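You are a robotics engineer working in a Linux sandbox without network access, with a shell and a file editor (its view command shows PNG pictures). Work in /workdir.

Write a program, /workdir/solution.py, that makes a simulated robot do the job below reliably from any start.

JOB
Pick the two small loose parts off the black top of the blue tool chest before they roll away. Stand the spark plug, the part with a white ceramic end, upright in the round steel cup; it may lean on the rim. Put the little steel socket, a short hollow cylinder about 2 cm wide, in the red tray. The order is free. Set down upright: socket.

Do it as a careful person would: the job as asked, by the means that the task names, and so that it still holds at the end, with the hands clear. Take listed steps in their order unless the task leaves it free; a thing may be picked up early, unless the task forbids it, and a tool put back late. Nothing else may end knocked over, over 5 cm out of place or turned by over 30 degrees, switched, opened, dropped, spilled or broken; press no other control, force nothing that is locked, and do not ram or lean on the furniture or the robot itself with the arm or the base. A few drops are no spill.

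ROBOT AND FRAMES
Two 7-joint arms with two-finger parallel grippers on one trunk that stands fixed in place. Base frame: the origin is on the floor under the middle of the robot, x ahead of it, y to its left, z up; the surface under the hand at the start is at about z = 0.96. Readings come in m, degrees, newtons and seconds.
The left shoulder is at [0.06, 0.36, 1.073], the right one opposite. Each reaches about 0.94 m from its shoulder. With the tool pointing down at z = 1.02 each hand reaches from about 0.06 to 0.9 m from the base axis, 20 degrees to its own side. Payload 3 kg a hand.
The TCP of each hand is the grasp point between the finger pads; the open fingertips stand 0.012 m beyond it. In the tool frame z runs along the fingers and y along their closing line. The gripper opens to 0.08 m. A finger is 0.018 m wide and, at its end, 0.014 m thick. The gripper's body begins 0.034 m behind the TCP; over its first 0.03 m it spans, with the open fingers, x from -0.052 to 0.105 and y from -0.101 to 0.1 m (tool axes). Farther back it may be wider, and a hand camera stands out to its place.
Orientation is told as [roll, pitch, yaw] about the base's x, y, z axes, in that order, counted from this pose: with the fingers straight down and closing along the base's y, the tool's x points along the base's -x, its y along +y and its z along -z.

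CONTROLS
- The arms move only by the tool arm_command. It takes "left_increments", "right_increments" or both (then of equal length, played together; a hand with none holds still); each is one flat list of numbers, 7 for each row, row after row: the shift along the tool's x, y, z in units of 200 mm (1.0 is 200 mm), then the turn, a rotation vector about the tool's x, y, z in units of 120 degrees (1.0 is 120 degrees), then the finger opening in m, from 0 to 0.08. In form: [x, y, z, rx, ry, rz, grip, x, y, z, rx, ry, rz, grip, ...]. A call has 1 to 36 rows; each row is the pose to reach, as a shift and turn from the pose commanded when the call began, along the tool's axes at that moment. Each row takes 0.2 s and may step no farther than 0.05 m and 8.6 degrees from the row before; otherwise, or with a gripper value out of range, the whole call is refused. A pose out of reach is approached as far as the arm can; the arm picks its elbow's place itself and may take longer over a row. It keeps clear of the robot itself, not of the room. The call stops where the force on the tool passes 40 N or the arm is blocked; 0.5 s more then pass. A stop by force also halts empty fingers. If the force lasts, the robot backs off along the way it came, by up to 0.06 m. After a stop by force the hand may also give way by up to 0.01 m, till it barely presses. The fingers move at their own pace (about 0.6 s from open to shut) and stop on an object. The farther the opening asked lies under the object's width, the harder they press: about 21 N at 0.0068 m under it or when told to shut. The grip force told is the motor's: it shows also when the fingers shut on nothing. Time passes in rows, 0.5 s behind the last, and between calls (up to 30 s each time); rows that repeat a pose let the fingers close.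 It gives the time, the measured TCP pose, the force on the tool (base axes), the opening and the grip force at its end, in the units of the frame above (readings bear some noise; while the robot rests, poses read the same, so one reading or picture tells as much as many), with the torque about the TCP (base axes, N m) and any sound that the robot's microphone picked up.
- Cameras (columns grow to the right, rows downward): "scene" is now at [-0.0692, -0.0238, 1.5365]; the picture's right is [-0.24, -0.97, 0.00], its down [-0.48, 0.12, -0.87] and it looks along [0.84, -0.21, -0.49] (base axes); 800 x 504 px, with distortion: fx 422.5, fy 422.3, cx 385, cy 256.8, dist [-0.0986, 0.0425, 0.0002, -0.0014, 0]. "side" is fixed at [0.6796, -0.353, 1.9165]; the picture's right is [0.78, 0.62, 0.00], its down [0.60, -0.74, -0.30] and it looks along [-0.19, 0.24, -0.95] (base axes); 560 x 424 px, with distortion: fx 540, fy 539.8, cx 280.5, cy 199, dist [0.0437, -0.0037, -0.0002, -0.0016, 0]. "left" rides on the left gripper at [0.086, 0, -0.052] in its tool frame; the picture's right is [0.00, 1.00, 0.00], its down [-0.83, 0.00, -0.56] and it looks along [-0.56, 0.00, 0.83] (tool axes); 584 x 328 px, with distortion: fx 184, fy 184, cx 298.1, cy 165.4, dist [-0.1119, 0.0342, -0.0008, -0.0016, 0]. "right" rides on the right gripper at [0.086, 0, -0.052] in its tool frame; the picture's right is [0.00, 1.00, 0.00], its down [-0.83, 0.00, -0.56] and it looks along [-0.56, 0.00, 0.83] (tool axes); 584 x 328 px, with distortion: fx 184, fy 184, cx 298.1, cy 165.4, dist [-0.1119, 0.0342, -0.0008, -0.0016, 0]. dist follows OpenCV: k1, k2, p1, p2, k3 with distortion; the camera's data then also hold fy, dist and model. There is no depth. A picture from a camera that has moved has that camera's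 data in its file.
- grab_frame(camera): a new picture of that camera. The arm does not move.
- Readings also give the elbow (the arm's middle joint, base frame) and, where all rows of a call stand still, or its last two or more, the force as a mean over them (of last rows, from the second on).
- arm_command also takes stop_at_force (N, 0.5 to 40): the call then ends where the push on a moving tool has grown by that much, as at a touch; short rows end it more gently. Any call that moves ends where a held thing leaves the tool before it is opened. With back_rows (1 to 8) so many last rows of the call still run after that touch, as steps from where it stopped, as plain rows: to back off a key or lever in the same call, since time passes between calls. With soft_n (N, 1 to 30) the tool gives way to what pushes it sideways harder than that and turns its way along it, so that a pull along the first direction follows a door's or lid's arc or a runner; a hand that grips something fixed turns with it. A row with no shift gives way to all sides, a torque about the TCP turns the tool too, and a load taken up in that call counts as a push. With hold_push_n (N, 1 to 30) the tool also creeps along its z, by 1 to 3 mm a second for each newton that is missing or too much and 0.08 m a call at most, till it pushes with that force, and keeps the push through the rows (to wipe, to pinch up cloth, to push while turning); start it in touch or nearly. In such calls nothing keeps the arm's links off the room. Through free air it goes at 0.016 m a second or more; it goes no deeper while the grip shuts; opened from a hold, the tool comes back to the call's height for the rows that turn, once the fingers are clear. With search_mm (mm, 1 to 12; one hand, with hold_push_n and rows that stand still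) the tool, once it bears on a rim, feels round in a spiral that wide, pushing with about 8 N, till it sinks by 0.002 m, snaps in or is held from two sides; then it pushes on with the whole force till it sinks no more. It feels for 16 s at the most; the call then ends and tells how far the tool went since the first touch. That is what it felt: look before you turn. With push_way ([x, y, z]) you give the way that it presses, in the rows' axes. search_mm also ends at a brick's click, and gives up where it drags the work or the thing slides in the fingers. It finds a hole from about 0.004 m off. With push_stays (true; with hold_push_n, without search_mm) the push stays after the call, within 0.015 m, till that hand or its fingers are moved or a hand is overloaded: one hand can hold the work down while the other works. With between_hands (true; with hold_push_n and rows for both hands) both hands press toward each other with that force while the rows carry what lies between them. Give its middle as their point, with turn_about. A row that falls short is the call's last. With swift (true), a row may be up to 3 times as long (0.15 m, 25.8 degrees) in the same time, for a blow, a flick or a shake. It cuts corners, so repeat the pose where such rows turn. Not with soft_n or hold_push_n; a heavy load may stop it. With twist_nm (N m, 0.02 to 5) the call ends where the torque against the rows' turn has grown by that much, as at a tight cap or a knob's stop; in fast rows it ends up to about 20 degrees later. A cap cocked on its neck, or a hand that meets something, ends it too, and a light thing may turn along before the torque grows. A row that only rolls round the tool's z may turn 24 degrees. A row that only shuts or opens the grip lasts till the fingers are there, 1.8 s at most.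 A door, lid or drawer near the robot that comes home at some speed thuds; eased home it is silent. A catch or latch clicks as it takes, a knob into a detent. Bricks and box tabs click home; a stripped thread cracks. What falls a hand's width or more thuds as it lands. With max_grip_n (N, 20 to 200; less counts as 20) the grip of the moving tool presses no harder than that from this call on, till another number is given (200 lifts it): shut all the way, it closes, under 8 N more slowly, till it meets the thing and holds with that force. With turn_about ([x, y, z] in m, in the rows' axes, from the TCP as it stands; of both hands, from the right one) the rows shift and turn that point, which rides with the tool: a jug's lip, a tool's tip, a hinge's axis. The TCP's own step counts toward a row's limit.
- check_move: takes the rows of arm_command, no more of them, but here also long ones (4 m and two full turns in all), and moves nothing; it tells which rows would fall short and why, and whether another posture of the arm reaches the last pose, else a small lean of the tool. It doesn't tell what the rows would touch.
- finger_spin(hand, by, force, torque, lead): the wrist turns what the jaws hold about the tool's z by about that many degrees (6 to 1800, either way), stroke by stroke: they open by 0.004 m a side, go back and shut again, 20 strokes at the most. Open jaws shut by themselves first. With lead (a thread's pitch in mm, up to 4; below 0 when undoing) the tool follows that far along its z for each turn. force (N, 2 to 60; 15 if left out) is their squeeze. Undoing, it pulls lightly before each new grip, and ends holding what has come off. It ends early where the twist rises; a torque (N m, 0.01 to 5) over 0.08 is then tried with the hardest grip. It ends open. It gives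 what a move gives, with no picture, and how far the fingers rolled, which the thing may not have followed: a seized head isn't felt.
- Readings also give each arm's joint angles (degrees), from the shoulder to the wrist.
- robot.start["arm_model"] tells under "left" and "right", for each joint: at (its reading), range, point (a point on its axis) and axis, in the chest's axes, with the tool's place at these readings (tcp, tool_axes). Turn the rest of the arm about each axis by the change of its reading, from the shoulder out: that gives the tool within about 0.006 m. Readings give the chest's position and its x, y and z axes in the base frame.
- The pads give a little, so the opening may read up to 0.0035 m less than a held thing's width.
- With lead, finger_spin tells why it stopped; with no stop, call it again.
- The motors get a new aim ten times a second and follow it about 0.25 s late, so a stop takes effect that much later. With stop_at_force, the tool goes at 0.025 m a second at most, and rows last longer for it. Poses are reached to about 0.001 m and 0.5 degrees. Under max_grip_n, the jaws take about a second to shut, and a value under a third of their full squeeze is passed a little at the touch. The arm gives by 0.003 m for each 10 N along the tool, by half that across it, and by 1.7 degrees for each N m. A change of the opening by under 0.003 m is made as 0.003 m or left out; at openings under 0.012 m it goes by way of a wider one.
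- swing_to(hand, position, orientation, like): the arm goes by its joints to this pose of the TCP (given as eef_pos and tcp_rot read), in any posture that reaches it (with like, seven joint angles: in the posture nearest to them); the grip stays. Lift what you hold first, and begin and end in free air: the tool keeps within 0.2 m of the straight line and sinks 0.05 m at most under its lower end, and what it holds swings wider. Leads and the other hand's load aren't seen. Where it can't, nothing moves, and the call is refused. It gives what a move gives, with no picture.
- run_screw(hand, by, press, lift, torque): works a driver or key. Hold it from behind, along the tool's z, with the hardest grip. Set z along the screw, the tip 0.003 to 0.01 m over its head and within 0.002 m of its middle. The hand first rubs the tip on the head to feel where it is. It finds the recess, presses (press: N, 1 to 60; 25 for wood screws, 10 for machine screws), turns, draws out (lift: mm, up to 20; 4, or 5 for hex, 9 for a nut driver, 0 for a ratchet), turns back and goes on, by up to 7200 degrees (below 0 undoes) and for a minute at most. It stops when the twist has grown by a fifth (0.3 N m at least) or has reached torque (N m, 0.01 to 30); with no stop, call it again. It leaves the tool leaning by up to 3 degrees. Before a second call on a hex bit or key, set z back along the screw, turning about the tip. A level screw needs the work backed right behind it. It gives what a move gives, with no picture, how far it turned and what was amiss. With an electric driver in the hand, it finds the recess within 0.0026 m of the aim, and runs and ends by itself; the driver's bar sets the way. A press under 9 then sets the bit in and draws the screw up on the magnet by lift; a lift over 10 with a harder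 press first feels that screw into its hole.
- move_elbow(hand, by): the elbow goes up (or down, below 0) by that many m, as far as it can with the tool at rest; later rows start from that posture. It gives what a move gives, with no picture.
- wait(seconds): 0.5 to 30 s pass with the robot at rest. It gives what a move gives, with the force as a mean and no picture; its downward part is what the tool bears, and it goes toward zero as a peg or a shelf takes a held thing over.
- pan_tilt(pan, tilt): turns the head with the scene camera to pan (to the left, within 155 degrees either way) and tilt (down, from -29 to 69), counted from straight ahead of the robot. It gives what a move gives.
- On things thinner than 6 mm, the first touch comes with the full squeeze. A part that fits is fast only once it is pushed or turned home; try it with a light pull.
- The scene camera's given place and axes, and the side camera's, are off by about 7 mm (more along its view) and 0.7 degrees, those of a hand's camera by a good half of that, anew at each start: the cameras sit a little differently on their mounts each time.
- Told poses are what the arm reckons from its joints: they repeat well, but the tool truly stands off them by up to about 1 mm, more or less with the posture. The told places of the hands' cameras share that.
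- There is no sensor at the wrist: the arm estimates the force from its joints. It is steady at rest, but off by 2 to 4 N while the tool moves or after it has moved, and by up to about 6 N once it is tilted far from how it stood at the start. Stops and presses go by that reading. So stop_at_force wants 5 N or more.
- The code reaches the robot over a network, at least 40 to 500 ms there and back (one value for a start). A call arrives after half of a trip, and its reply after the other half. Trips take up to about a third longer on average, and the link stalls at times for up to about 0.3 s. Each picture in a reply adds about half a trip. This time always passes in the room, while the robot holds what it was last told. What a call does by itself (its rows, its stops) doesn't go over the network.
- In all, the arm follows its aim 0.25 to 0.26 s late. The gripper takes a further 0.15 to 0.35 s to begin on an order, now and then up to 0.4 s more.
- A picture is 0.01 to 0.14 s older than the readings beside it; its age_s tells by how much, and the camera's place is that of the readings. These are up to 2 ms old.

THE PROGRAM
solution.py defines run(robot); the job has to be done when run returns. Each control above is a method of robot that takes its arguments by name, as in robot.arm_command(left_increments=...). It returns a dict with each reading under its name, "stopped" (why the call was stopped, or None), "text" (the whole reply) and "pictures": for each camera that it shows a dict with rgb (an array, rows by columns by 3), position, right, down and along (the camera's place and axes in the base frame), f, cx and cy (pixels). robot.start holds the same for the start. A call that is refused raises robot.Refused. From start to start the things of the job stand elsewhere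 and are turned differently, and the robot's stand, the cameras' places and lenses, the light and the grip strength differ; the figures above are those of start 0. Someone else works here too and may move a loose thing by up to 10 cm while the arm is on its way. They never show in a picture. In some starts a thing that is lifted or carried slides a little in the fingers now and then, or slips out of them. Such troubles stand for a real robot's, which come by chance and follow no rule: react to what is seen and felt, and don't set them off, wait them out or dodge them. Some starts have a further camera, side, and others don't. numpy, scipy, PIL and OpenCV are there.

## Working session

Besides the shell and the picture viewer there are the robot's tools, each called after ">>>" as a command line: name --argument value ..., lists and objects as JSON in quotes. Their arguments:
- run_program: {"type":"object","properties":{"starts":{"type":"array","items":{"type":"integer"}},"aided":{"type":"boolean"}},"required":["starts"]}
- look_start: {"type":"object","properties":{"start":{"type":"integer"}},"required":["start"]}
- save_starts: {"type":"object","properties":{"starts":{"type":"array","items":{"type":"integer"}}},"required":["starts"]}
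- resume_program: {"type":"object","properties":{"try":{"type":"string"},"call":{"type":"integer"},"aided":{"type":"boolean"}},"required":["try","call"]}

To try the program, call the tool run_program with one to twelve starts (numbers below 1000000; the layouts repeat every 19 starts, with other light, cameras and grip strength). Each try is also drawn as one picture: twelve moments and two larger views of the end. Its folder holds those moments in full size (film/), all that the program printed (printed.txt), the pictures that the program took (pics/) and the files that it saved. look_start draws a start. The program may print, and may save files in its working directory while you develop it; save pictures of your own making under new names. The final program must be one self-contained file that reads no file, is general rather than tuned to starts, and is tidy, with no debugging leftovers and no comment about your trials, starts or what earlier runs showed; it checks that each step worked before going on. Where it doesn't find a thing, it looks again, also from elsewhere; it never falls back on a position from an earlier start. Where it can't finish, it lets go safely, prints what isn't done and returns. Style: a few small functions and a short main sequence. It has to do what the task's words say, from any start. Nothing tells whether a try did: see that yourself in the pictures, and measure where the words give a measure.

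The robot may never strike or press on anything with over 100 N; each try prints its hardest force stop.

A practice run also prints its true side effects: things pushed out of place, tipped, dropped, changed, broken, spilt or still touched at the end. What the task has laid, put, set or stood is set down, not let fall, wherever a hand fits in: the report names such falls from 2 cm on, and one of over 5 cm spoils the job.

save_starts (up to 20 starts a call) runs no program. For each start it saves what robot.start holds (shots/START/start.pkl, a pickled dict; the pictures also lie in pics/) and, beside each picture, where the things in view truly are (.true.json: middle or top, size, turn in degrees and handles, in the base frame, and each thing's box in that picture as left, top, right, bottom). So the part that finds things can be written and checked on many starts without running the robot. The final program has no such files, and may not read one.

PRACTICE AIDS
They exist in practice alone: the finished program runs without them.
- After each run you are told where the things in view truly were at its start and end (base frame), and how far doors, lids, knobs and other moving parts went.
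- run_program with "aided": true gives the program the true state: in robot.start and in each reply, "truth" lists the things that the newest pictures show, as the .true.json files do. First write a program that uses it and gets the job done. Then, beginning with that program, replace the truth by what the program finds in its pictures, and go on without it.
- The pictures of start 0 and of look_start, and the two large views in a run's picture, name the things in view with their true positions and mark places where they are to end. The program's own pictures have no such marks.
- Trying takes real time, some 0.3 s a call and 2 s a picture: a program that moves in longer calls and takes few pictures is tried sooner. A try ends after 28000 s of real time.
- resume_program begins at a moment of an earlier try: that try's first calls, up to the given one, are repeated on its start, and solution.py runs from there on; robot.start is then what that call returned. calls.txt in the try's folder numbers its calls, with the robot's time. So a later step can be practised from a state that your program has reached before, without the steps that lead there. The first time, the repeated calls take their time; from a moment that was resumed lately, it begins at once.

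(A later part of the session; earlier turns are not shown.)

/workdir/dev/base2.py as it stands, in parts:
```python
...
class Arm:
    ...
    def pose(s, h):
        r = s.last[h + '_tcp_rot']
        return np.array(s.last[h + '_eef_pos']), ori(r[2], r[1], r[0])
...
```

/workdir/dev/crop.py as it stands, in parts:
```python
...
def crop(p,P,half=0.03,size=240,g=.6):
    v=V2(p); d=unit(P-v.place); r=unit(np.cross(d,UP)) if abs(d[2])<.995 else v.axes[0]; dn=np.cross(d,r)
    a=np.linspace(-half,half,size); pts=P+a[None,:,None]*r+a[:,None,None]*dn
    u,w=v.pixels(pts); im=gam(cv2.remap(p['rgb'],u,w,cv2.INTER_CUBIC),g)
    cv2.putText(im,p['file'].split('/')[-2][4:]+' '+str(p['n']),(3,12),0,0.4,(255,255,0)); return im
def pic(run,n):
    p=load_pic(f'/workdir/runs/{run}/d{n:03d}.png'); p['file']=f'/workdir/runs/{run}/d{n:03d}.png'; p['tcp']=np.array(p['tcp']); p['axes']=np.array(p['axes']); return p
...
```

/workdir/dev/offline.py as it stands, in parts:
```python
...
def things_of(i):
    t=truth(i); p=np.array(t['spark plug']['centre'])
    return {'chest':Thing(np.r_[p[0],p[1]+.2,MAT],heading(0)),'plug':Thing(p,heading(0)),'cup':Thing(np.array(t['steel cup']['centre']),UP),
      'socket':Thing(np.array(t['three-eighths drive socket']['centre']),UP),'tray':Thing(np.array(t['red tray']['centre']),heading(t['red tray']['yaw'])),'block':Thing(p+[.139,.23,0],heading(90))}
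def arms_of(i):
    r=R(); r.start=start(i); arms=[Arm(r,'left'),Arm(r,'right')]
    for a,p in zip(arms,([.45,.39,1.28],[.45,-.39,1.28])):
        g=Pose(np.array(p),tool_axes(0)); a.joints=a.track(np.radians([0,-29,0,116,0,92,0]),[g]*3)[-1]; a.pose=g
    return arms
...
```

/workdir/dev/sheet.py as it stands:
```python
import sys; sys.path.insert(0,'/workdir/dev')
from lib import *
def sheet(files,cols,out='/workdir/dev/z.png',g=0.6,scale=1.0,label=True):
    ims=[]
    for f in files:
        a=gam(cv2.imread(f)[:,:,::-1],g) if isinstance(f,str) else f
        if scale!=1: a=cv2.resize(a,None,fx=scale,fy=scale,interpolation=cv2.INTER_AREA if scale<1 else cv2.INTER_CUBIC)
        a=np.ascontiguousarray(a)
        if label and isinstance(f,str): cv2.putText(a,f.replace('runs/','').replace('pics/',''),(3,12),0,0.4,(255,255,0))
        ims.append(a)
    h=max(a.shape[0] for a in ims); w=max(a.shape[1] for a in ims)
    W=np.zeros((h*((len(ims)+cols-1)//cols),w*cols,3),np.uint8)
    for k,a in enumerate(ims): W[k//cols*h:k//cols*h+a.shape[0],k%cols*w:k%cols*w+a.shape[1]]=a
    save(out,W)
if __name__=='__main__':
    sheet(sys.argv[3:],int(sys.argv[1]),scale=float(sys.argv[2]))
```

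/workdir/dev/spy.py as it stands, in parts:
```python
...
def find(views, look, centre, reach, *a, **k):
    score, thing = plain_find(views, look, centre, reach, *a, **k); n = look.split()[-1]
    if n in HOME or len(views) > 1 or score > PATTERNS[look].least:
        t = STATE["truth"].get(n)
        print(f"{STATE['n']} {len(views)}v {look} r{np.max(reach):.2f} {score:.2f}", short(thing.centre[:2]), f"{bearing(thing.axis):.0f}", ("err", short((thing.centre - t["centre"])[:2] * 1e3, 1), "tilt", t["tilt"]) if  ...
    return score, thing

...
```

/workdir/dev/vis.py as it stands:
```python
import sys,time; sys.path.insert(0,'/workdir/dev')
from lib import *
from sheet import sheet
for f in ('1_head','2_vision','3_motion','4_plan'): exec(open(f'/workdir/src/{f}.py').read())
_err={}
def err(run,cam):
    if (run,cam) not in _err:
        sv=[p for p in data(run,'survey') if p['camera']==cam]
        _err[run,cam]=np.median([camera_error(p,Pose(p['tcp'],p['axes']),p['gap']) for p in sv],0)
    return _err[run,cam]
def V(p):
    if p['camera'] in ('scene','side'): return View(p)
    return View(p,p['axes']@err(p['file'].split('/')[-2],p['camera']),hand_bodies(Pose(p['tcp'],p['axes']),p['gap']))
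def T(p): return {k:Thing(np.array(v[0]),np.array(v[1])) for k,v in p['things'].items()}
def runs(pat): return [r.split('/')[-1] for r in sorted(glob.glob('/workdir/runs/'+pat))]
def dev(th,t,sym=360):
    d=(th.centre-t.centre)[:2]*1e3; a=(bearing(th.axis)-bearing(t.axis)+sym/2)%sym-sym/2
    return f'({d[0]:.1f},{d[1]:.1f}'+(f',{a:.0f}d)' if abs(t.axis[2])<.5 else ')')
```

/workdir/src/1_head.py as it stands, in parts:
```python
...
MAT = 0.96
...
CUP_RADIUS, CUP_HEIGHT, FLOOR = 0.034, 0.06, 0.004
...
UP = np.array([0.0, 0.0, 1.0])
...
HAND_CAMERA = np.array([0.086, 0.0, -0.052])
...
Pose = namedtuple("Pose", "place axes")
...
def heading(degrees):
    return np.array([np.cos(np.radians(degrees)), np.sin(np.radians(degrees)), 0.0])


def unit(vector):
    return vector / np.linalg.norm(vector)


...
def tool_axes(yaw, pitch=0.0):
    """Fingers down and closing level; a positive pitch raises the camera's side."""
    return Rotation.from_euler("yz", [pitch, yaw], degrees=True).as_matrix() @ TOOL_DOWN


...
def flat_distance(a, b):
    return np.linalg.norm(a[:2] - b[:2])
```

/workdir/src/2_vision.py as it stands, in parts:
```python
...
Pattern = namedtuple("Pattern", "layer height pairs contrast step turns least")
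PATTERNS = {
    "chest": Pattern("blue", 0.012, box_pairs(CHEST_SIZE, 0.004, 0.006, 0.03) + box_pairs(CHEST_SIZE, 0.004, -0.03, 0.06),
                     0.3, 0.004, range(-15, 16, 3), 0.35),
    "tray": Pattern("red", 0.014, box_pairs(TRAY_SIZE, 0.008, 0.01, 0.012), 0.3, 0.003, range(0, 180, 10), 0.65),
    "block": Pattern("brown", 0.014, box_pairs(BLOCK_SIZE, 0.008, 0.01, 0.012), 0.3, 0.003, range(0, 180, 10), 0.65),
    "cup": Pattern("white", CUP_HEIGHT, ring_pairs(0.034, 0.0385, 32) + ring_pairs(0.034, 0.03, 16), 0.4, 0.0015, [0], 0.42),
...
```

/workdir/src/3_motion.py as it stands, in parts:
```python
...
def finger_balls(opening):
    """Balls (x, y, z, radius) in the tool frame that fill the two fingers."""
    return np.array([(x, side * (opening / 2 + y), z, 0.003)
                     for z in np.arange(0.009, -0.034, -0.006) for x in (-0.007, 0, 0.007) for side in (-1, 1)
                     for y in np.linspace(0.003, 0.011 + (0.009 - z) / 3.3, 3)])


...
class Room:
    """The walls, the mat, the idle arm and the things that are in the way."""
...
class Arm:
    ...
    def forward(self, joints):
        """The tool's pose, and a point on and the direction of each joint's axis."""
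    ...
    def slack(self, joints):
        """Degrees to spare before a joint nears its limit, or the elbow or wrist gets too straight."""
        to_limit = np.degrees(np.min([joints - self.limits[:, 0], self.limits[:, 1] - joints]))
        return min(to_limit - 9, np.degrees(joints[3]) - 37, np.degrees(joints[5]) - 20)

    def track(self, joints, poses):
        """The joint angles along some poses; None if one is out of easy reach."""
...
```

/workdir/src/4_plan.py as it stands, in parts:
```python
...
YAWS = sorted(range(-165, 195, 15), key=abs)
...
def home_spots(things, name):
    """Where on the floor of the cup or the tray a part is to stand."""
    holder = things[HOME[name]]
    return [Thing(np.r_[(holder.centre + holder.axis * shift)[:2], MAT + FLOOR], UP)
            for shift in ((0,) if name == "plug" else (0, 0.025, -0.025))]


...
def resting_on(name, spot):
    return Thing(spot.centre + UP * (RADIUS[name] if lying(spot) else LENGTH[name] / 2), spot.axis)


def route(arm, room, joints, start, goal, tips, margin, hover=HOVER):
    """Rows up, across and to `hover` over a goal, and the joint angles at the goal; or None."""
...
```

```bash
cd /workdir; cat dev/offline.py; cat dev/spy.py; cat dev/flip.py; sed -n 1,70p runs/019_start35/spy.txt | cut -c1-200
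```

```text
from vis import *
class R: pass
def things_of(i):
    t=truth(i); p=np.array(t['spark plug']['centre'])
    return {'chest':Thing(np.r_[p[0],p[1]+.2,MAT],heading(0)),'plug':Thing(p,heading(0)),'cup':Thing(np.array(t['steel cup']['centre']),UP),
      'socket':Thing(np.array(t['three-eighths drive socket']['centre']),UP),'tray':Thing(np.array(t['red tray']['centre']),heading(t['red tray']['yaw'])),'block':Thing(p+[.139,.23,0],heading(90))}
def arms_of(i):
    r=R(); r.start=start(i); arms=[Arm(r,'left'),Arm(r,'right')]
    for a,p in zip(arms,([.45,.39,1.28],[.45,-.39,1.28])):
        g=Pose(np.array(p),tool_axes(0)); a.joints=a.track(np.radians([0,-29,0,116,0,92,0]),[g]*3)[-1]; a.pose=g
    return arms
def desc(p): 
    v=as_vector(p); return f'y{np.degrees(v[5]):.0f} t{np.degrees(np.hypot(*v[3:5])):.0f}'
def trial(arms,th,name):
    t=time.time()
    try: pk,spots=plan_move(arms,th,name); arm,g,op,rows=pk.arm,pk.grasp,pk.opening,pk.rows
    except Setback: return f'{name} NONE {time.time()-t:.1f}s'
    t=time.time()-t; room=Room(th,arms[arm is arms[0]],name); q=arm.track(arm.joints,rows+between(rows[-1],g,.03))[-1]
    d=plan_drop(arm,room,q,g,name,in_tool(g,th[name]),spots)
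    return f"{name} {arm.side[0]} {desc(g)} o{op*1e3:.0f} -> {'RELAY ' if spots[0].centre[2]<.961 else ''}{desc(d[0]) if d else None} {t:.1f}s"
if __name__=='__main__':
  for i in range(19):
    th=things_of(i); arms=arms_of(i); out=f'{i} '+trial(arms,th,'socket')
    th['socket']=Thing(th['tray'].centre*[1,1,0]+[0,0,.978],UP)
    print(out,'|',trial(arms,th,'plug'))


import json, time, traceback
STATE = {"truth": {}, "n": 0, "shots": 0, "tag": "", "t": 0}
def log(*a): print(*a, file=open("log.txt", "a"))
def short(a, n=3): return np.round(a, n).tolist()

class Spy:
    def __init__(s, robot, start=None):
        s.r = robot; s.start = start or robot.start; s.Refused = robot.Refused; s.take(s.start)
    def take(s, rep):
        for t in rep.get("truth", []):
            for n in ("plug", "socket", "cup", "tray", "block"):
                if n in t["name"]: STATE["truth"][n] = dict(t, n=STATE["n"])
    def __getattr__(s, name):
        def call(**kw):
            rep = getattr(s.r, name)(**kw); STATE["n"] += 1; s.take(rep)
            with open("spy.txt", "a") as f:
                h = "left" if "left_increments" in kw or kw.get("hand") == "left" else "right"
                if name == "grab_frame":
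                    print(STATE["n"], name, kw["camera"], file=f)
                elif "t" in rep:
                    STATE["t"] = rep["t"]; STATE["last"] = rep
                    print(STATE["n"], rep["t"], name, h, len(kw.get(h + "_increments", [])) // 7, rep[h + "_eef_pos"], rep[h + "_tcp_rot"], rep[h + "_wrist_force"], rep[h + "_joint angles"], rep[h + "_finger_gap"], (rep["stopped"] or "")[:90], [(k, v) for k, v in rep.items() if "sound" in k or "hear" in k] or "", file=f)
            return rep
        return call

def true_thing(n):
    t = STATE["truth"][n]
    return Thing(np.array(t["centre"]), heading(t["yaw"]) if n in ("tray", "block") else turn(heading(t["yaw"]), t["tilt"]) @ UP)

plain_shoot = Cell.shoot
def shoot(self, arm):
    import inspect as insp
    picture, pose = plain_shoot(self, arm); p = dict(picture); p.pop("rgb")
    tag = [f.function for f in insp.stack()[1:7] if f.function in ("tour", "pick_up", "set_down", "inspect")]
    p.update(tag=(tag or ["other"])[0], camera=arm.side, tcp=pose.place, axes=pose.axes, gap=arm.gap, err=np.median(arm.camera_errors or [np.zeros(3)], axis=0), holds=arm.holds, held=arm.held, n=STATE["n"],
             things={k: list(true_thing(k)) for k in STATE["truth"]}, belief={k: list(v) for k, v in self.things.items()}, truth=STATE["truth"])
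    cv2.imwrite(f"d{STATE['n']:03d}.png", picture["rgb"][:, :, ::-1])
    json.dump(p, open(f"d{STATE['n']:03d}.json", "w"), default=lambda a: np.asarray(a).tolist())
    if arm.holds and STATE["truth"].get(arm.holds, {}).get("n") == STATE["n"]:
        t = true_thing(arm.holds)
        log(f"  {STATE['n']} held {arm.holds} off mm", short(((t.centre - pose.place) @ pose.axes - arm.held.centre) * 1e3, 0), "tilt", STATE["truth"][arm.holds]["tilt"], "want", round(np.degrees(np.arccos(np.clip(arm.carried(pose).axis[2], -1, 1)))), "gap", arm.gap)
    return picture, pose
Cell.shoot = shoot

plain_find = find
def find(views, look, centre, reach, *a, **k):
    score, thing = plain_find(views, look, centre, reach, *a, **k); n = look.split()[-1]
    if n in HOME or len(views) > 1 or score > PATTERNS[look].least:
        t = STATE["truth"].get(n)
        print(f"{STATE['n']} {len(views)}v {look} r{np.max(reach):.2f} {score:.2f}", short(thing.centre[:2]), f"{bearing(thing.axis):.0f}", ("err", short((thing.centre - t["centre"])[:2] * 1e3, 1), "tilt", t["tilt"]) if t else "", file=open("find.txt", "a"))
    return score, thing

plain_hole = hole_share
def hole_share(view, socket):
    r = plain_hole(view, socket); log(f"  hole {r:.2f} tilt", STATE["truth"]["socket"]["tilt"]); return r

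plain_step = step_ratio
def step_ratio(view, socket):
    r = plain_step(view, socket); log(f"  step {r:.2f}"); return r

def traced(f):
    def g(*a, **k):
        t = time.process_time()
        try:
            r = f(*a, **k)
        except Exception as e:
            log(STATE["n"], STATE["t"], f.__name__, "RAISED", repr(e)[:200]); raise
        extra = ""
        if f.__name__ == "plan_move":
            v = as_vector(r[0].grasp); extra = f"{a[2]} {r[0].arm.side} at {short(r[0].grasp.place)} open {r[0].opening:.3f} yaw {np.degrees(v[5]):.0f} tilt {np.degrees(np.hypot(*v[3:5])):.0f} to {short(r[1][0].centre)} {short(r[1][0].axis, 1)}"
        if f.__name__ in ("survey", "inspect"):
            extra = " ".join(f"{n} {short(a[0].things[n].centre)} {short(a[0].things[n].axis, 1)}" + (f" true {STATE['truth'][n]['centre']} tilt {STATE['truth'][n]['tilt']};" if n in STATE["truth"] else "") for n in (a[1:] or HOME) if n in a[0].things)
        log(STATE["n"], STATE["t"], f.__name__, extra, f"cpu {time.process_time() - t:.1f}")
        return r
    return g
survey, plan_move, pick_up, set_down, inspect = map(traced, (survey, plan_move, pick_up, set_down, inspect))

plain_run = run
def run(robot):
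    try:
        plain_run(Spy(robot))
    except Exception:
        log(traceback.format_exc()); print("CRASH", traceback.format_exc()[-300:])


plain_locate = locate
def locate(views, things, name, centre, reach):
    thing = plain_locate(views, things, name, centre, reach)
    if name == "socket" and thing:
        if lying(thing): STATE["laid"] = True
        elif not STATE.get("laid"): thing = Thing(thing.centre, -UP)
    return thing
1 2.7 arm_command right 8 [0.4497, -0.39, 1.2802] [0.1, -0.1, -0.1] [0.7, 0.2, -1.7] [0.8, -28.6, -3.7, 116.4, -1.7, 92.1, -2.5] 0.0801  
2 6.3 arm_command left 15 [0.4494, 0.3901, 1.2799] [-0.1, -0.1, 0.0] [-1.0, -0.3, -0.8] [12.9, -29.4, -12.4, 116.3, -6.0, 92.5, 1.8] 0.0801  
3 7.5 swing_to left 0 [0.4497, 0.3897, 1.2799] [-0.1, -0.1, 0.0] [-0.5, 0.5, -1.5] [-1.0, -28.5, -2.5, 116.3, -1.1, 92.1, -3.2] 0.0801  
4 11.3 arm_command left 16 [0.5423, 0.0589, 1.1193] [0.1, 0.1, 0.1] [-2.0, -0.2, -0.4] [11.1, 2.0, 21.2, 109.0, -0.8, 69.3, 32.7] 0.0801  
5 grab_frame left
6 13.9 arm_command left 8 [0.6625, 0.0575, 1.1201] [0.1, 0.1, 0.1] [-1.2, -1.0, -0.7] [11.9, 22.7, 18.7, 81.5, -7.4, 77.0, 30.9] 0.0801  
7 grab_frame left
8 16.0 arm_command left 6 [0.7419, 0.0574, 1.1203] [0.1, 0.1, 0.1] [-1.2, 0.1, -1.5] [15.7, 42.9, 16.1, 48.9, -11.0, 89.5, 27.9] 0.0801  
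9 grab_frame left
10 18.4 arm_command left 7 [0.8327, 0.0568, 1.16] [-0.2, -25.3, -0.3] [-1.7, -0.8, -0.8] [17.8, 45.3, 11.4, 46.1, -19.6, 66.5, 28.2] 0.0801  
11 grab_frame left
12 23.4 arm_command left 21 [0.4495, 0.3898, 1.2809] [0.1, 0.1, -0.1] [0.1, 1.4, -1.7] [-5.4, -28.4, 0.8, 116.1, 0.3, 92.3, -4.9] 0.0801  
13 26.2 arm_command right 11 [0.5415, -0.2611, 1.1196] [0.0, 0.1, 0.3] [0.7, 0.6, -1.2] [5.5, -11.6, 5.6, 124.3, 1.3, 67.4, 10.2] 0.0801  
14 grab_frame right
15 28.6 arm_command right 7 [0.6604, -0.2638, 1.1197] [0.0, -0.2, -0.2] [0.4, 0.3, -1.6] [4.6, 8.7, 4.8, 100.2, -0.8, 70.9, 9.8] 0.0801  
16 grab_frame right
17 31.1 arm_command right 8 [0.7816, -0.2615, 1.1198] [0.0, 0.0, -0.2] [0.4, 0.4, -1.4] [5.2, 35.3, 4.1, 60.5, -2.4, 84.2, 8.9] 0.0801  
18 grab_frame right
19 33.5 arm_command right 7 [0.8714, -0.2627, 1.1603] [-0.2, -24.6, 0.3] [0.4, -0.4, -0.5] [5.9, 38.4, 2.6, 57.4, -5.6, 59.8, 9.1] 0.0801  
20 grab_frame right
21 38.0 arm_command right 19 [0.4498, -0.3906, 1.2775] [0.1, -0.2, -0.2] [0.5, 0.4, -0.6] [-1.7, -28.7, -2.1, 116.9, -0.9, 91.5, -3.3] 0.0801  
22 47.6 arm_command right 15 [0.555, -0.1408, 1.0561] [0.1, -25.0, -14.5] [0.7, -0.1, -0.6] [-4.6, -8.6, 30.5, 135.8, -21.1, 34.1, 56.7] 0.0431  
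23 grab_frame right
24 48.8 arm_command right 2 [0.5547, -0.141, 1.0307] [0.1, -25.0, -15.1] [1.0, -0.5, 0.1] [-5.6, -6.0, 31.4, 137.0, -25.6, 31.4, 61.2] 0.0431  
25 grab_frame right
26 52.6 arm_command right 15 [0.4494, -0.3886, 1.2805] [0.0, 0.0, -0.1] [0.9, 1.1, -0.2] [-1.9, -28.5, -1.7, 116.3, -0.8, 92.2, -3.3] 0.0431  
27 53.8 arm_command left 3 [0.4497, 0.3892, 1.2795] [0.1, 0.1, -0.1] [-0.4, 0.0, -0.3] [-5.4, -28.4, 0.8, 116.3, 0.3, 92.1, -4.8] 0.0801  
28 57.6 arm_command left 16 [0.5565, 0.0591, 1.1217] [0.0, 0.1, 0.4] [-0.8, -0.5, 0.1] [7.1, 4.2, 24.8, 106.2, -1.8, 70.0, 32.9] 0.0801  
29 grab_frame left
30 60.0 arm_command left 7 [0.6752, 0.0598, 1.1203] [0.0, -0.3, -0.1] [0.3, -1.0, -1.8] [9.2, 25.1, 22.0, 78.5, -9.5, 77.9, 31.1] 0.0801  
31 grab_frame left
32 62.3 arm_command left 6 [0.7545, 0.0596, 1.1206] [-0.2, 0.1, -0.1] [0.2, 1.0, -0.4] [15.8, 49.0, 18.5, 38.5, -13.7, 93.9, 27.1] 0.0801  
33 grab_frame left
34 66.5 arm_command right 11 [0.5548, -0.2612, 1.1197] [0.0, 0.0, -0.1] [0.7, 0.0, -0.6] [2.9, -9.4, 8.0, 121.9, 1.4, 67.4, 10.3] 0.0801  
35 grab_frame right
36 68.9 arm_command right 7 [0.6745, -0.2608, 1.1197] [0.1, 0.0, -0.1] [1.3, 0.6, -1.0] [2.5, 11.6, 7.4, 96.4, -1.5, 72.1, 10.3] 0.0801  
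37 grab_frame right
38 71.5 arm_command right 7 [0.7942, -0.2603, 1.1204] [-0.4, 0.1, -0.1] [0.5, 1.1, -0.4] [4.5, 40.1, 6.1, 52.5, -4.3, 87.7, 9.5] 0.0801  
39 grab_frame right
40 73.9 arm_command right 7 [0.8834, -0.2601, 1.1597] [-0.1, -24.9, 0.2] [0.8, -0.4, -0.8] [5.1, 42.9, 4.7, 50.1, -7.3, 62.5, 9.6] 0.0801  
41 grab_frame right
42 78.5 arm_command right 19 [0.45, -0.391, 1.2777] [0.3, -0.1, 0.1] [1.3, 0.2, -0.7] [-3.9, -28.5, -0.5, 116.7, 0.0, 91.7, -4.5] 0.0801  
43 100.8 arm_command right 3 [0.4501, -0.3894, 1.2805] [-0.2, -0.1, 0.1] [1.6, 0.4, -0.2] [-3.9, -28.4, -0.2, 116.2, -0.3, 92.0, -4.2] 0.0801  
44 102.2 arm_command left 3 [0.7544, 0.0593, 1.1201] [-0.2, 0.1, -0.1] [-1.0, -0.7, -0.9] [15.8, 48.9, 18.5, 38.7, -13.7, 93.8, 27.2] 0.0801  
45 grab_frame left
46 106.6 arm_command left 17 [0.5796, 0.2985, 1.2801] [0.3, -0.1, 0.3] [0.4, 0.4, -1.4] [-7.4, -5.5, 13.4, 93.9, 1.0, 91.3, 6.2] 0.0801  
47 108.8 swing_to left 0 [0.4504, 0.3896, 1.2803] [0.1, 0.1, 0.1] [-1.9, 0.2, -0.8] [-1.2, -28.2, -2.2, 116.0, -1.2, 92.3, -3.1] 0.0801  
48 111.7 arm_command right 11 [0.5552, -0.2613, 1.1203] [0.2, 0.2, -0.1] [1.8, 0.0, -0.8] [0.9, -9.3, 9.7, 121.7, 1.9, 67.7, 9.9] 0.0801  
49 grab_frame right
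50 114.0 arm_command right 7 [0.675, -0.2617, 1.1203] [-0.3, -0.1, 0.0] [2.0, 1.6, -1.2] [0.8, 11.6, 9.2, 96.4, -2.3, 72.1, 10.6] 0.0801  
51 grab_frame right
52 116.6 arm_command right 7 [0.7952, -0.2614, 1.1206] [0.2, -0.1, 0.0] [0.7, -0.2, -0.9] [3.2, 40.0, 7.9, 52.9, -4.9, 87.2, 9.5] 0.0801  
53 grab_frame right
54 119.0 arm_command right 7 [0.8841, -0.2614, 1.1596] [0.0, -24.9, 0.1] [0.5, 0.1, -0.2] [4.2, 43.1, 6.2, 49.9, -8.4, 62.5, 10.0] 0.0801  
55 grab_frame right
56 123.5 arm_command right 19 [0.4495, -0.3879, 1.2792] [0.1, -0.3, -0.1] [0.6, -1.4, -0.9] [-7.8, -28.7, 2.7, 116.7, 1.4, 91.8, -5.3] 0.0801  
57 135.1 arm_command left 25 [0.5847, -0.1907, 1.0568] [0.0, -25.2, -59.9] [-3.4, 0.3, -2.6] [29.0, 28.4, 19.8, 91.0, -4.6, 37.5, -12.3] 0.042  
58 grab_frame left
59 136.3 arm_command left 2 [0.5861, -0.1903, 1.031] [0.0, -25.1, -60.4] [-2.7, -0.3, -1.3] [28.9, 30.3, 19.6, 92.1, -5.0, 34.9, -13.0] 0.042  
60 grab_frame left
61 140.4 arm_command left 17 [0.5851, -0.1913, 0.9803] [0.0, -25.0, -59.9] [-1.7, 1.0, -0.2] [29.9, 33.8, 18.4, 94.3, -6.3, 29.3, -11.9] 0.042  
62 141.8 arm_command left 2 [0.5851, -0.1913, 0.9805] [0.0, -25.0, -59.9] [-2.0, 1.4, -0.6] [29.9, 33.8, 18.4, 94.3, -6.3, 29.3, -11.9] 0.0168  
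63 148.1 arm_command left 28 [0.5878, -0.1805, 1.0514] [-0.1, 45.2, -179.6] [-2.4, -0.7, -2.7] [39.0, 27.9, 13.9, 92.5, -61.9, 45.9, -90.0] 0.0168  
64 154.3 arm_command left 28 [0.5877, -0.1808, 0.9758] [0.0, 44.7, 179.9] [-2.6, 0.0, -1.8] [40.2, 33.4, 11.6, 93.7, -67.8, 41.4, -82.8] 0.0168 stopped in row 28 (left hand): the force on the tool cha
65 155.7 arm_command left 2 [0.5877, -0.1807, 0.9758] [0.0, 44.7, 179.9] [-2.5, 0.3, -1.7] [40.2, 33.4, 11.6, 93.7, -67.8, 41.4, -82.8] 0.0288  
66 157.5 arm_command left 6 [0.5874, -0.181, 1.051] [-0.1, 45.1, 179.8] [-0.3, -0.8, -2.5] [38.8, 27.8, 14.0, 92.7, -62.0, 45.4, -90.4] 0.0288  
67 165.6 arm_command left 36 [0.6464, -0.1503, 1.0313] [0.0, 0.1, 29.9] [-0.4, -0.9, -1.6] [40.3, 51.3, 1.5, 46.2, -1.1, 82.6, 71.3] 0.0288  
68 166.6 arm_command left 2 [0.6477, -0.1498, 1.0312] [0.0, 0.0, 29.7] [-0.8, -0.5, -1.8] [40.2, 51.7, 1.5, 45.5, -1.2, 82.9, 71.1] 0.0288  
69 grab_frame left
70 172.2 arm_command left 24 [0.4468, 0.3883, 1.2808] [-0.1, -0.2, 0.2] [-0.4, 0.4, -1.8] [20.0, -30.8, -17.0, 116.5, -8.6, 92.9, 5.0] 0.0288  
```

```bash
cd /workdir/dev && cat vis.py | head -20; cat > t11.py <<'E'
from offline import *
th=things_of(16); arms=arms_of(16); a=arms[0]
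a.joints=np.radians([15.8, 49.0, 18.5, 38.5, -13.7, 93.9, 27.1]); a.pose=Pose(np.array([0.7545, 0.0596, 1.1206]),tool_axes(0))
print(a.forward(a.joints)[0].place-a.pose.place, a.slack(a.joints), a.track(a.joints,[a.pose]))
for i in range(19):
    th=things_of(i); arms=arms_of(i); place=np.r_[th['cup'].centre[:2],MAT+FLOOR+.082]
    th['plug']=resting_on('plug',home_spots(th,'plug')[0])
    out=f"{i} cup {th['cup'].centre[:2]} wall {th['chest'].centre[0]+.23-th['cup'].centre[0]:.3f}"
    for arm,idle in (arms,arms[::-1]):
        room=Room(th,idle); res=[]
        for height, short, pitch in ((0.1, 0.025, 0), (0.11, 0.045, -15), (0.12, 0.07, -30),(0.12,0.09,-40),(.11,.025,-15),(.12,.03,-30),(.1,.04,15)):
            ok=[yaw for yaw in YAWS if route(arm,room,arm.joints,arm.pose,Pose(place + UP * height - heading(yaw) * short - tool_axes(yaw, pitch) @ HAND_CAMERA, tool_axes(yaw, pitch)),finger_balls(.03),.005,hover=0)]
            res.append(len(ok))
        out+=f" {arm.side} {res}"
    print(out)
E
OMP_NUM_THREADS=1 python t11.py
```

```text
import sys,time; sys.path.insert(0,'/workdir/dev')
from lib import *
from sheet import sheet
for f in ('1_head','2_vision','3_motion','4_plan'): exec(open(f'/workdir/src/{f}.py').read())
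_err={}
def err(run,cam):
    if (run,cam) not in _err:
        sv=[p for p in data(run,'survey') if p['camera']==cam]
        _err[run,cam]=np.median([camera_error(p,Pose(p['tcp'],p['axes']),p['gap']) for p in sv],0)
    return _err[run,cam]
def V(p):
    if p['camera'] in ('scene','side'): return View(p)
    return View(p,p['axes']@err(p['file'].split('/')[-2],p['camera']),hand_bodies(Pose(p['tcp'],p['axes']),p['gap']))
def T(p): return {k:Thing(np.array(v[0]),np.array(v[1])) for k,v in p['things'].items()}
def runs(pat): return [r.split('/')[-1] for r in sorted(glob.glob('/workdir/runs/'+pat))]
def dev(th,t,sym=360):
    d=(th.centre-t.centre)[:2]*1e3; a=(bearing(th.axis)-bearing(t.axis)+sym/2)%sym-sym/2
    return f'({d[0]:.1f},{d[1]:.1f}'+(f',{a:.0f}d)' if abs(t.axis[2])<.5 else ')')
[-2.47002205e-05  6.58976352e-04 -5.91805803e-04] 1.5 [array([ 0.28037741,  0.86045571,  0.32068859,  0.66046907, -0.24190949,
        1.64446046,  0.4751456 ])]
0 cup [ 0.749 -0.225] wall 0.100 left [0, 0, 0, 0, 0, 0, 0] right [7, 10, 7, 9, 8, 5, 8]
1 cup [ 0.711 -0.237] wall 0.188 left [0, 0, 0, 0, 0, 0, 0] right [20, 21, 16, 14, 20, 20, 21]
2 cup [ 0.696 -0.161] wall 0.203 left [3, 0, 3, 7, 0, 0, 5] right [21, 20, 16, 15, 20, 20, 21]
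3 cup [ 0.499 -0.151] wall 0.400 left [15, 20, 14, 11, 20, 18, 14] right [20, 21, 21, 20, 22, 21, 20]
4 cup [ 0.619 -0.182] wall 0.280 left [7, 0, 9, 8, 0, 7, 7] right [21, 20, 20, 18, 20, 20, 22]
5 cup [ 0.882 -0.178] wall 0.067 left [0, 0, 0, 0, 0, 0, 0] right [0, 0, 0, 5, 0, 0, 3]
6 cup [ 0.733 -0.228] wall 0.166 left [0, 0, 0, 0, 0, 0, 0] right [20, 21, 15, 14, 21, 20, 19]
7 cup [ 0.648 -0.22 ] wall 0.251 left [1, 0, 3, 5, 0, 0, 5] right [21, 21, 20, 16, 21, 20, 21]
8 cup [ 0.434 -0.15 ] wall 0.415 left [14, 20, 13, 11, 17, 14, 14] right [17, 22, 21, 18, 19, 21, 18]
9 cup [ 0.546 -0.16 ] wall 0.353 left [13, 20, 12, 9, 20, 15, 10] right [22, 20, 20, 20, 20, 20, 22]
10 cup [ 0.809 -0.188] wall 0.090 left [0, 0, 0, 0, 0, 0, 0] right [7, 0, 5, 7, 0, 0, 6]
11 cup [ 0.603 -0.165] wall 0.296 left [10, 13, 10, 9, 10, 11, 8] right [21, 20, 20, 19, 20, 20, 22]
12 cup [ 0.638 -0.153] wall 0.311 left [8, 0, 10, 9, 0, 8, 9] right [21, 20, 20, 15, 20, 20, 21]
13 cup [ 0.633 -0.221] wall 0.216 left [4, 0, 5, 4, 0, 0, 4] right [21, 21, 20, 17, 21, 20, 21]
14 cup [ 0.815 -0.23 ] wall 0.084 left [0, 0, 0, 0, 0, 0, 0] right [6, 0, 5, 7, 0, 0, 6]
15 cup [ 0.627 -0.169] wall 0.272 left [8, 0, 9, 8, 0, 7, 8] right [21, 20, 20, 16, 20, 20, 22]
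16 cup [ 0.888 -0.195] wall 0.061 left [0, 0, 0, 0, 0, 0, 0] right [0, 0, 0, 5, 0, 0, 0]
17 cup [ 0.748 -0.193] wall 0.151 left [0, 0, 0, 0, 0, 0, 0] right [19, 21, 15, 13, 21, 17, 15]
18 cup [ 0.739 -0.191] wall 0.160 left [0, 0, 0, 1, 0, 0, 0] right [21, 21, 14, 14, 21, 17, 16]
```

```bash
cd /workdir/dev && cat lib.py | sed -n 1,60p; cat t7.py | head -20; cat crop.py; ls ../runs | tr '\n' ' '
```

```text
import json, glob, pickle, numpy as np, cv2
def load_pic(png):
    p=json.load(open(png[:-4]+'.json'))
    for k in ('position','right','down','along','dist'): p[k]=np.array(p[k],float)
    p['rgb']=cv2.imread(png)[:,:,::-1].copy()
    return p
def start(i): return pickle.load(open(f'/workdir/shots/{i}/start.pkl','rb'))
def truth(i):
    th={}
    for f in glob.glob(f'/workdir/shots/{i}/pics/*.true.json'):
        for t in json.load(open(f))['things']: th[t['name']]=t
    return th
def project(p,P):
    d=np.asarray(P,float)-p['position']
    z=d@p['along']; zz=np.maximum(z,1e-6)
    x=d@p['right']/zz; y=d@p['down']/zz
    k1,k2,p1,p2,k3=p['dist']; r2=x*x+y*y
    g=1+k1*r2+k2*r2*r2+k3*r2**3
    u=p['f']*(x*g+2*p1*x*y+p2*(r2+2*x*x))+p['cx']
    v=p['fy']*(y*g+p1*(r2+2*y*y)+2*p2*x*y)+p['cy']
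    bad=(z<1e-3)|(r2>4.5)
    return np.stack([np.where(bad,-1e4,u),np.where(bad,-1e4,v)],-1)
def ray(p,uv):
    K=np.array([[p['f'],0,p['cx']],[0,p['fy'],p['cy']],[0,0,1]])
    n=cv2.undistortPointsIter(np.asarray(uv,float).reshape(-1,1,2),K,p['dist'],None,None,(3,50,1e-9)).reshape(-1,2)
    d=n[:,:1]*p['right']+n[:,1:]*p['down']+p['along']
    return d/np.linalg.norm(d,axis=1,keepdims=True)
def onplane(p,uv,z):
    d=ray(p,uv); return p['position']+d*((z-p['position'][2])/d[:,2])[:,None]
def ortho(p,z,x0,x1,y0,y1,res):
    X,Y=np.meshgrid(np.arange(x1,x0,-res),np.arange(y1,y0,-res),indexing='ij')
    uv=project(p,np.stack([X,Y,np.full_like(X,z)],-1)).astype(np.float32)
    return cv2.remap(p['rgb'],uv[...,0],uv[...,1],cv2.INTER_CUBIC)
def gam(a,g=0.55): return (255*(np.clip(a,0,255)/255.)**g).astype(np.uint8)
def save(f,a): cv2.imwrite(f,np.ascontiguousarray(a[...,::-1]) if a.ndim==3 else a)
def data(run,tag=None):
    out=[]
    for f in sorted(glob.glob(f'/workdir/runs/{run}/d[0-9]*.png')):
        j=json.load(open(f[:-4]+'.json'))
        if tag is None or j['tag'] in tag.split(','):
            p=load_pic(f); p['file']=f; p['tcp']=np.array(p['tcp']); p['axes']=np.array(p['axes']); out.append(p)
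    return out
from vis import *
def V2(p):
    pose=Pose(p['tcp'],p['axes']); fr=hand_bodies(pose,p['gap'])
    if p.get('holds'): h=np.array(p['held']); fr.append(outline(p['holds'],Thing(pose.place+pose.axes@h[0],pose.axes@h[1])))
    return View(p,p['axes']@np.array(p['err']),fr)
if __name__=='__main__':
  out=[]
  for run in runs('01*'):
    for p in [p for p in data(run,'set_down') if p['holds']=='plug'][:2]:
        v=V2(p); c=T(p)['cup'].centre; s,t=find([v],'cup',c,.008)
        neg=[find([v],'cup',c+heading(a)*r,.008)[0] for r in (.025,.05) for a in range(0,360,45)]
        print(run,p['n'],f'{s:.2f}',dev(t,T(p)['cup']),'neg',np.round(sorted(neg)[-4:],2))
        im=from_above([v],'white',1.02,c,.06,.0004)[1]; out.append(gam(np.dstack([np.exp(np.nan_to_num(im))]*3),.7))
  sheet(out,4)
from t7 import *
def crop(p,P,half=0.03,size=240,g=.6):
    v=V2(p); d=unit(P-v.place); r=unit(np.cross(d,UP)) if abs(d[2])<.995 else v.axes[0]; dn=np.cross(d,r)
    a=np.linspace(-half,half,size); pts=P+a[None,:,None]*r+a[:,None,None]*dn
    u,w=v.pixels(pts); im=gam(cv2.remap(p['rgb'],u,w,cv2.INTER_CUBIC),g)
    cv2.putText(im,p['file'].split('/')[-2][4:]+' '+str(p['n']),(3,12),0,0.4,(255,255,0)); return im
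def pic(run,n):
    p=load_pic(f'/workdir/runs/{run}/d{n:03d}.png'); p['file']=f'/workdir/runs/{run}/d{n:03d}.png'; p['tcp']=np.array(p['tcp']); p['axes']=np.array(p['axes']); return p
if __name__=='__main__':
    out=[]
    for run in runs('01[12]*'):
        for p in data(run,'inspect'):
            t=p['truth']['socket']
            if t['n']==p['n'] and flat_distance(np.array(t['centre']),p['tcp'])<.08 and t['tilt'] in (0,180) and len([o for o in out if o[0]==run])<3:
                im=crop(p,np.array(t['centre'])+UP*.014,.018); cv2.putText(im,str(t['tilt']),(3,230),0,0.5,(255,255,0)); out.append((run,im))
    sheet([o[1] for o in out],4)
002_start4 003_start0 003_start10 003_start2 003_start7 004_start10 005_start15 006_start4 006_start5 007_start4 007_start5 008_start1 008_start2 008_start3 008_start5 008_start6 008_start8 008_start9 009_start20 009_start21 009_start22 009_start23 010_start27 010_start4 010_start5 011_start28 011_start29 011_start30 012_start27 012_start28 013_start22 013_start3 013_start31 013_start32 013_start33 013_start34 013_start5 013_start8 014_start32 014_start35 014_start36 014_start37 014_start38 014_start39 015_start37 016_start37 017_start36 018_start27 018_start32 018_start36 018_start40 019_start28 019_start35 019_start37 019_start38 019_start39 
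```

```bash
cd /workdir/dev && cat > t12.py <<'E'
from crop import *
import pickle,os
if not os.path.exists('cupviews.pkl'):
    rec=[]
    for run in runs('01[1-9]*'):
        for f in sorted(glob.glob(f'/workdir/runs/{run}/d[0-9]*.json')):
            j=json.load(open(f))
            if 'err' not in j or 'cup' not in j['truth'] or 'plug' not in j['truth'] or j.get('holds')=='plug': continue
            c=np.array(j['truth']['cup']['centre']); pl=j['truth']['plug']
            if j['truth']['cup']['n']!=j['n']: continue
            d=np.r_[c[:2],1.02]-np.array(j['position'])
            if np.linalg.norm(d)>.24 or d[2]>-.08 or np.hypot(*d[:2])>-d[2]*1.0: continue
            inside=flat_distance(np.array(pl['centre']),c)<.03 and pl['tilt']<45
            if inside and pl['n']!=j['n']: continue
            if unit(d)@np.array(j['along'])<.6: continue
            rec.append((run,j['n'],inside,np.degrees(np.arctan2(np.hypot(*d[:2]),-d[2])),pl['tilt'],j['tag']))
    pickle.dump(rec,open('cupviews.pkl','wb'))
rec=pickle.load(open('cupviews.pkl','rb'))
if __name__=='__main__':
    print(len(rec),sum(r[2] for r in rec))
    pos=sorted([r for r in rec if r[2]],key=lambda r:-r[3]); neg=[r for r in rec if not r[2]]
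    out=[]
    for r in pos[:30:2]+[r for r in pos if r[4]>5][:3]+neg[::len(neg)//12][:12]:
        p=pic(r[0],r[1]); im=crop(p,np.r_[p['truth']['cup']['centre'][:2],1.02],.045,170); cv2.putText(im,f'{r[3]:.0f} {r[4]:.0f}',(3,165),0,.45,(0,255,0)); out.append(im)
    sheet(out,6)
E
python t12.py
```

```text
126 42
```

View /workdir/dev/z.png

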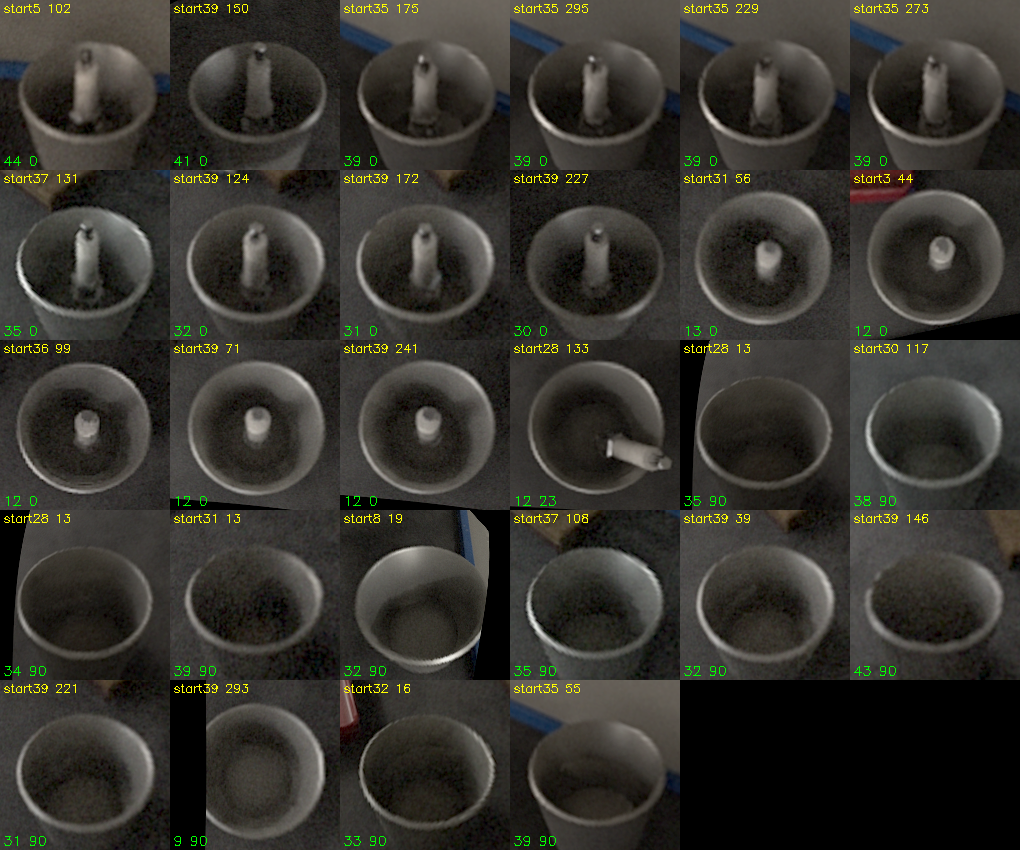

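```bash
cd /workdir/dev && cat > t13.py <<'E'
from t12 import *
def bar(ss,li,da): return [((s,side*li),(s,side*da)) for s in ss for side in (-1,1)]
cands={'ring':PATTERNS['standing plug'],
 'bar4 c1':Pattern('white',.06,bar((-.004,0,.004),.003,.011),1.0,.002,range(0,180,15),.7),
 'bar4 c.6':Pattern('white',.06,bar((-.004,0,.004),.003,.011),.6,.002,range(0,180,15),.7),
 'bar4 c.4 9':Pattern('white',.06,bar((-.004,-.002,0,.002,.004),.0035,.009),.4,.0015,range(0,180,15),.7),
 'bar4 c.6 9':Pattern('white',.06,bar((-.004,-.002,0,.002,.004),.0035,.009),.6,.0015,range(0,180,15),.7),
 'bar4 c.6 10':Pattern('white',.06,bar((-.004,-.002,0,.002,.004),.004,.01),.6,.0015,range(0,180,15),.7),
 'bar4 c1 9':Pattern('white',.06,bar((-.004,-.002,0,.002,.004),.0035,.009),1,.0015,range(0,180,15),.7),
 }
V=[(r,V2(p:=pic(r[0],r[1])),np.array(p['truth']['cup']['centre'])) for r in rec]
for k,pat in cands.items():
    PATTERNS['x']=pat
    s=np.array([find([v],'x',c,.022)[0] for r,v,c in V]); ins=np.array([r[2] for r in rec]); ob=np.array([r[3]>25 for r in rec])
    print(k,'above',np.sort(s[ins&~ob])[:3].round(2),'obl',np.sort(s[ins&ob])[:5].round(2),'neg',np.sort(s[~ins])[-6:].round(2),[rec[i][:2] for i in np.argsort(np.where(ins,0,s))[-2:]])
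E
OMP_NUM_THREADS=1 python t13.py
```

```text
ring above [0.82 0.88 0.9 ] obl [0.7  0.74 0.78 0.78 0.78] neg [0.64 0.65 0.65 0.66 0.67 0.7 ] [('014_start39', 160), ('013_start32', 16)]
bar4 c1 above [0.94 0.95 0.96] obl [0.94 0.95 0.95 0.95 0.96] neg [0.91 0.91 0.92 0.92 0.92 0.93] [('014_start39', 205), ('014_start39', 249)]
bar4 c.6 above [0.99 1.   1.  ] obl [0.99 0.99 1.   1.   1.  ] neg [0.99 0.99 0.99 0.99 0.99 0.99] [('014_start39', 354), ('014_start39', 249)]
bar4 c.4 9 above [1. 1. 1.] obl [1. 1. 1. 1. 1.] neg [1. 1. 1. 1. 1. 1.] [('014_start39', 221), ('014_start39', 354)]
bar4 c.6 9 above [0.99 1.   1.  ] obl [0.99 0.99 0.99 1.   1.  ] neg [0.97 0.97 0.97 0.97 0.98 0.98] [('014_start39', 221), ('014_start39', 354)]
bar4 c.6 10 above [0.99 1.   1.  ] obl [0.99 0.99 0.99 0.99 0.99] neg [0.98 0.98 0.98 0.98 0.98 0.98] [('014_start39', 39), ('014_start39', 354)]
bar4 c1 9 above [0.93 0.95 0.96] obl [0.93 0.94 0.95 0.95 0.95] neg [0.86 0.86 0.86 0.87 0.88 0.88] [('014_start39', 221), ('014_start39', 354)]
```

```bash
cd /workdir/dev && cat > t13.py <<'E'
from t12 import *
def bar(ss,li,da): return [((s,side*li),(s,side*da)) for s in ss for side in (-1,1)]
S=(-.004,0,.004)
cands={
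 'a':(Pattern('white',.06,bar(S,.003,.011),1.0,.002,range(0,180,15),.7),.022),
 'b':(Pattern('white',.06,bar(S,.0045,.009),1.0,.0015,range(0,180,15),.7),.022),
 'c':(Pattern('white',.06,bar(S,.0045,.0085),.7,.0015,range(0,180,15),.7),.022),
 'd':(Pattern('white',.06,bar(S,.003,.011),1.0,.002,range(0,180,15),.7),.012),
 'e':(Pattern('white',.06,bar(S,.004,.009),1.0,.0015,range(0,180,15),.7),.014),
 }
V=[(r,V2(p:=pic(r[0],r[1])),np.array(p['truth']['cup']['centre'])) for r in rec]
for k,(pat,reach) in cands.items():
    PATTERNS['x']=pat
    F=[find([v],'x',c,reach) for r,v,c in V]; s=np.array([f[0] for f in F]); ins=np.array([r[2] for r in rec]); ob=np.array([r[3]>25 for r in rec])
    print(k,'above',np.sort(s[ins&~ob])[:3].round(2),'obl',np.sort(s[ins&ob])[:5].round(2),'neg',np.sort(s[~ins])[-6:].round(2),[(rec[i][:2],(F[i][1].centre-V[i][2])[:2].round(3)) for i in np.argsort(np.where(ins,0,s))[-2:]])
E
OMP_NUM_THREADS=1 python t13.py
```

```text
a above [0.94 0.95 0.96] obl [0.94 0.95 0.95 0.95 0.96] neg [0.91 0.91 0.92 0.92 0.92 0.93] [(('014_start39', 205), array([ 0.021, -0.021])), (('014_start39', 249), array([ 0.022, -0.019]))]
b above [0.92 0.94 0.95] obl [0.92 0.93 0.93 0.93 0.94] neg [0.86 0.86 0.86 0.86 0.87 0.87] [(('014_start39', 249), array([ 0.024, -0.018])), (('014_start39', 354), array([ 0.021, -0.021]))]
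c above [0.98 0.98 0.99] obl [0.97 0.98 0.98 0.98 0.98] neg [0.93 0.93 0.93 0.93 0.94 0.94] [(('014_start39', 221), array([ 0.022, -0.02 ])), (('014_start39', 354), array([ 0.021, -0.022]))]
d above [0.94 0.95 0.96] obl [0.94 0.95 0.95 0.95 0.96] neg [0.51 0.53 0.53 0.56 0.57 0.6 ] [(('018_start40', 16), array([-0.005, -0.015])), (('013_start3', 12), array([ 0.014, -0.015]))]
e above [0.93 0.95 0.96] obl [0.93 0.94 0.94 0.95 0.95] neg [0.45 0.46 0.47 0.47 0.48 0.55] [(('013_start8', 19), array([0.004, 0.007])), (('013_start31', 13), array([-0.012, -0.009]))]
```

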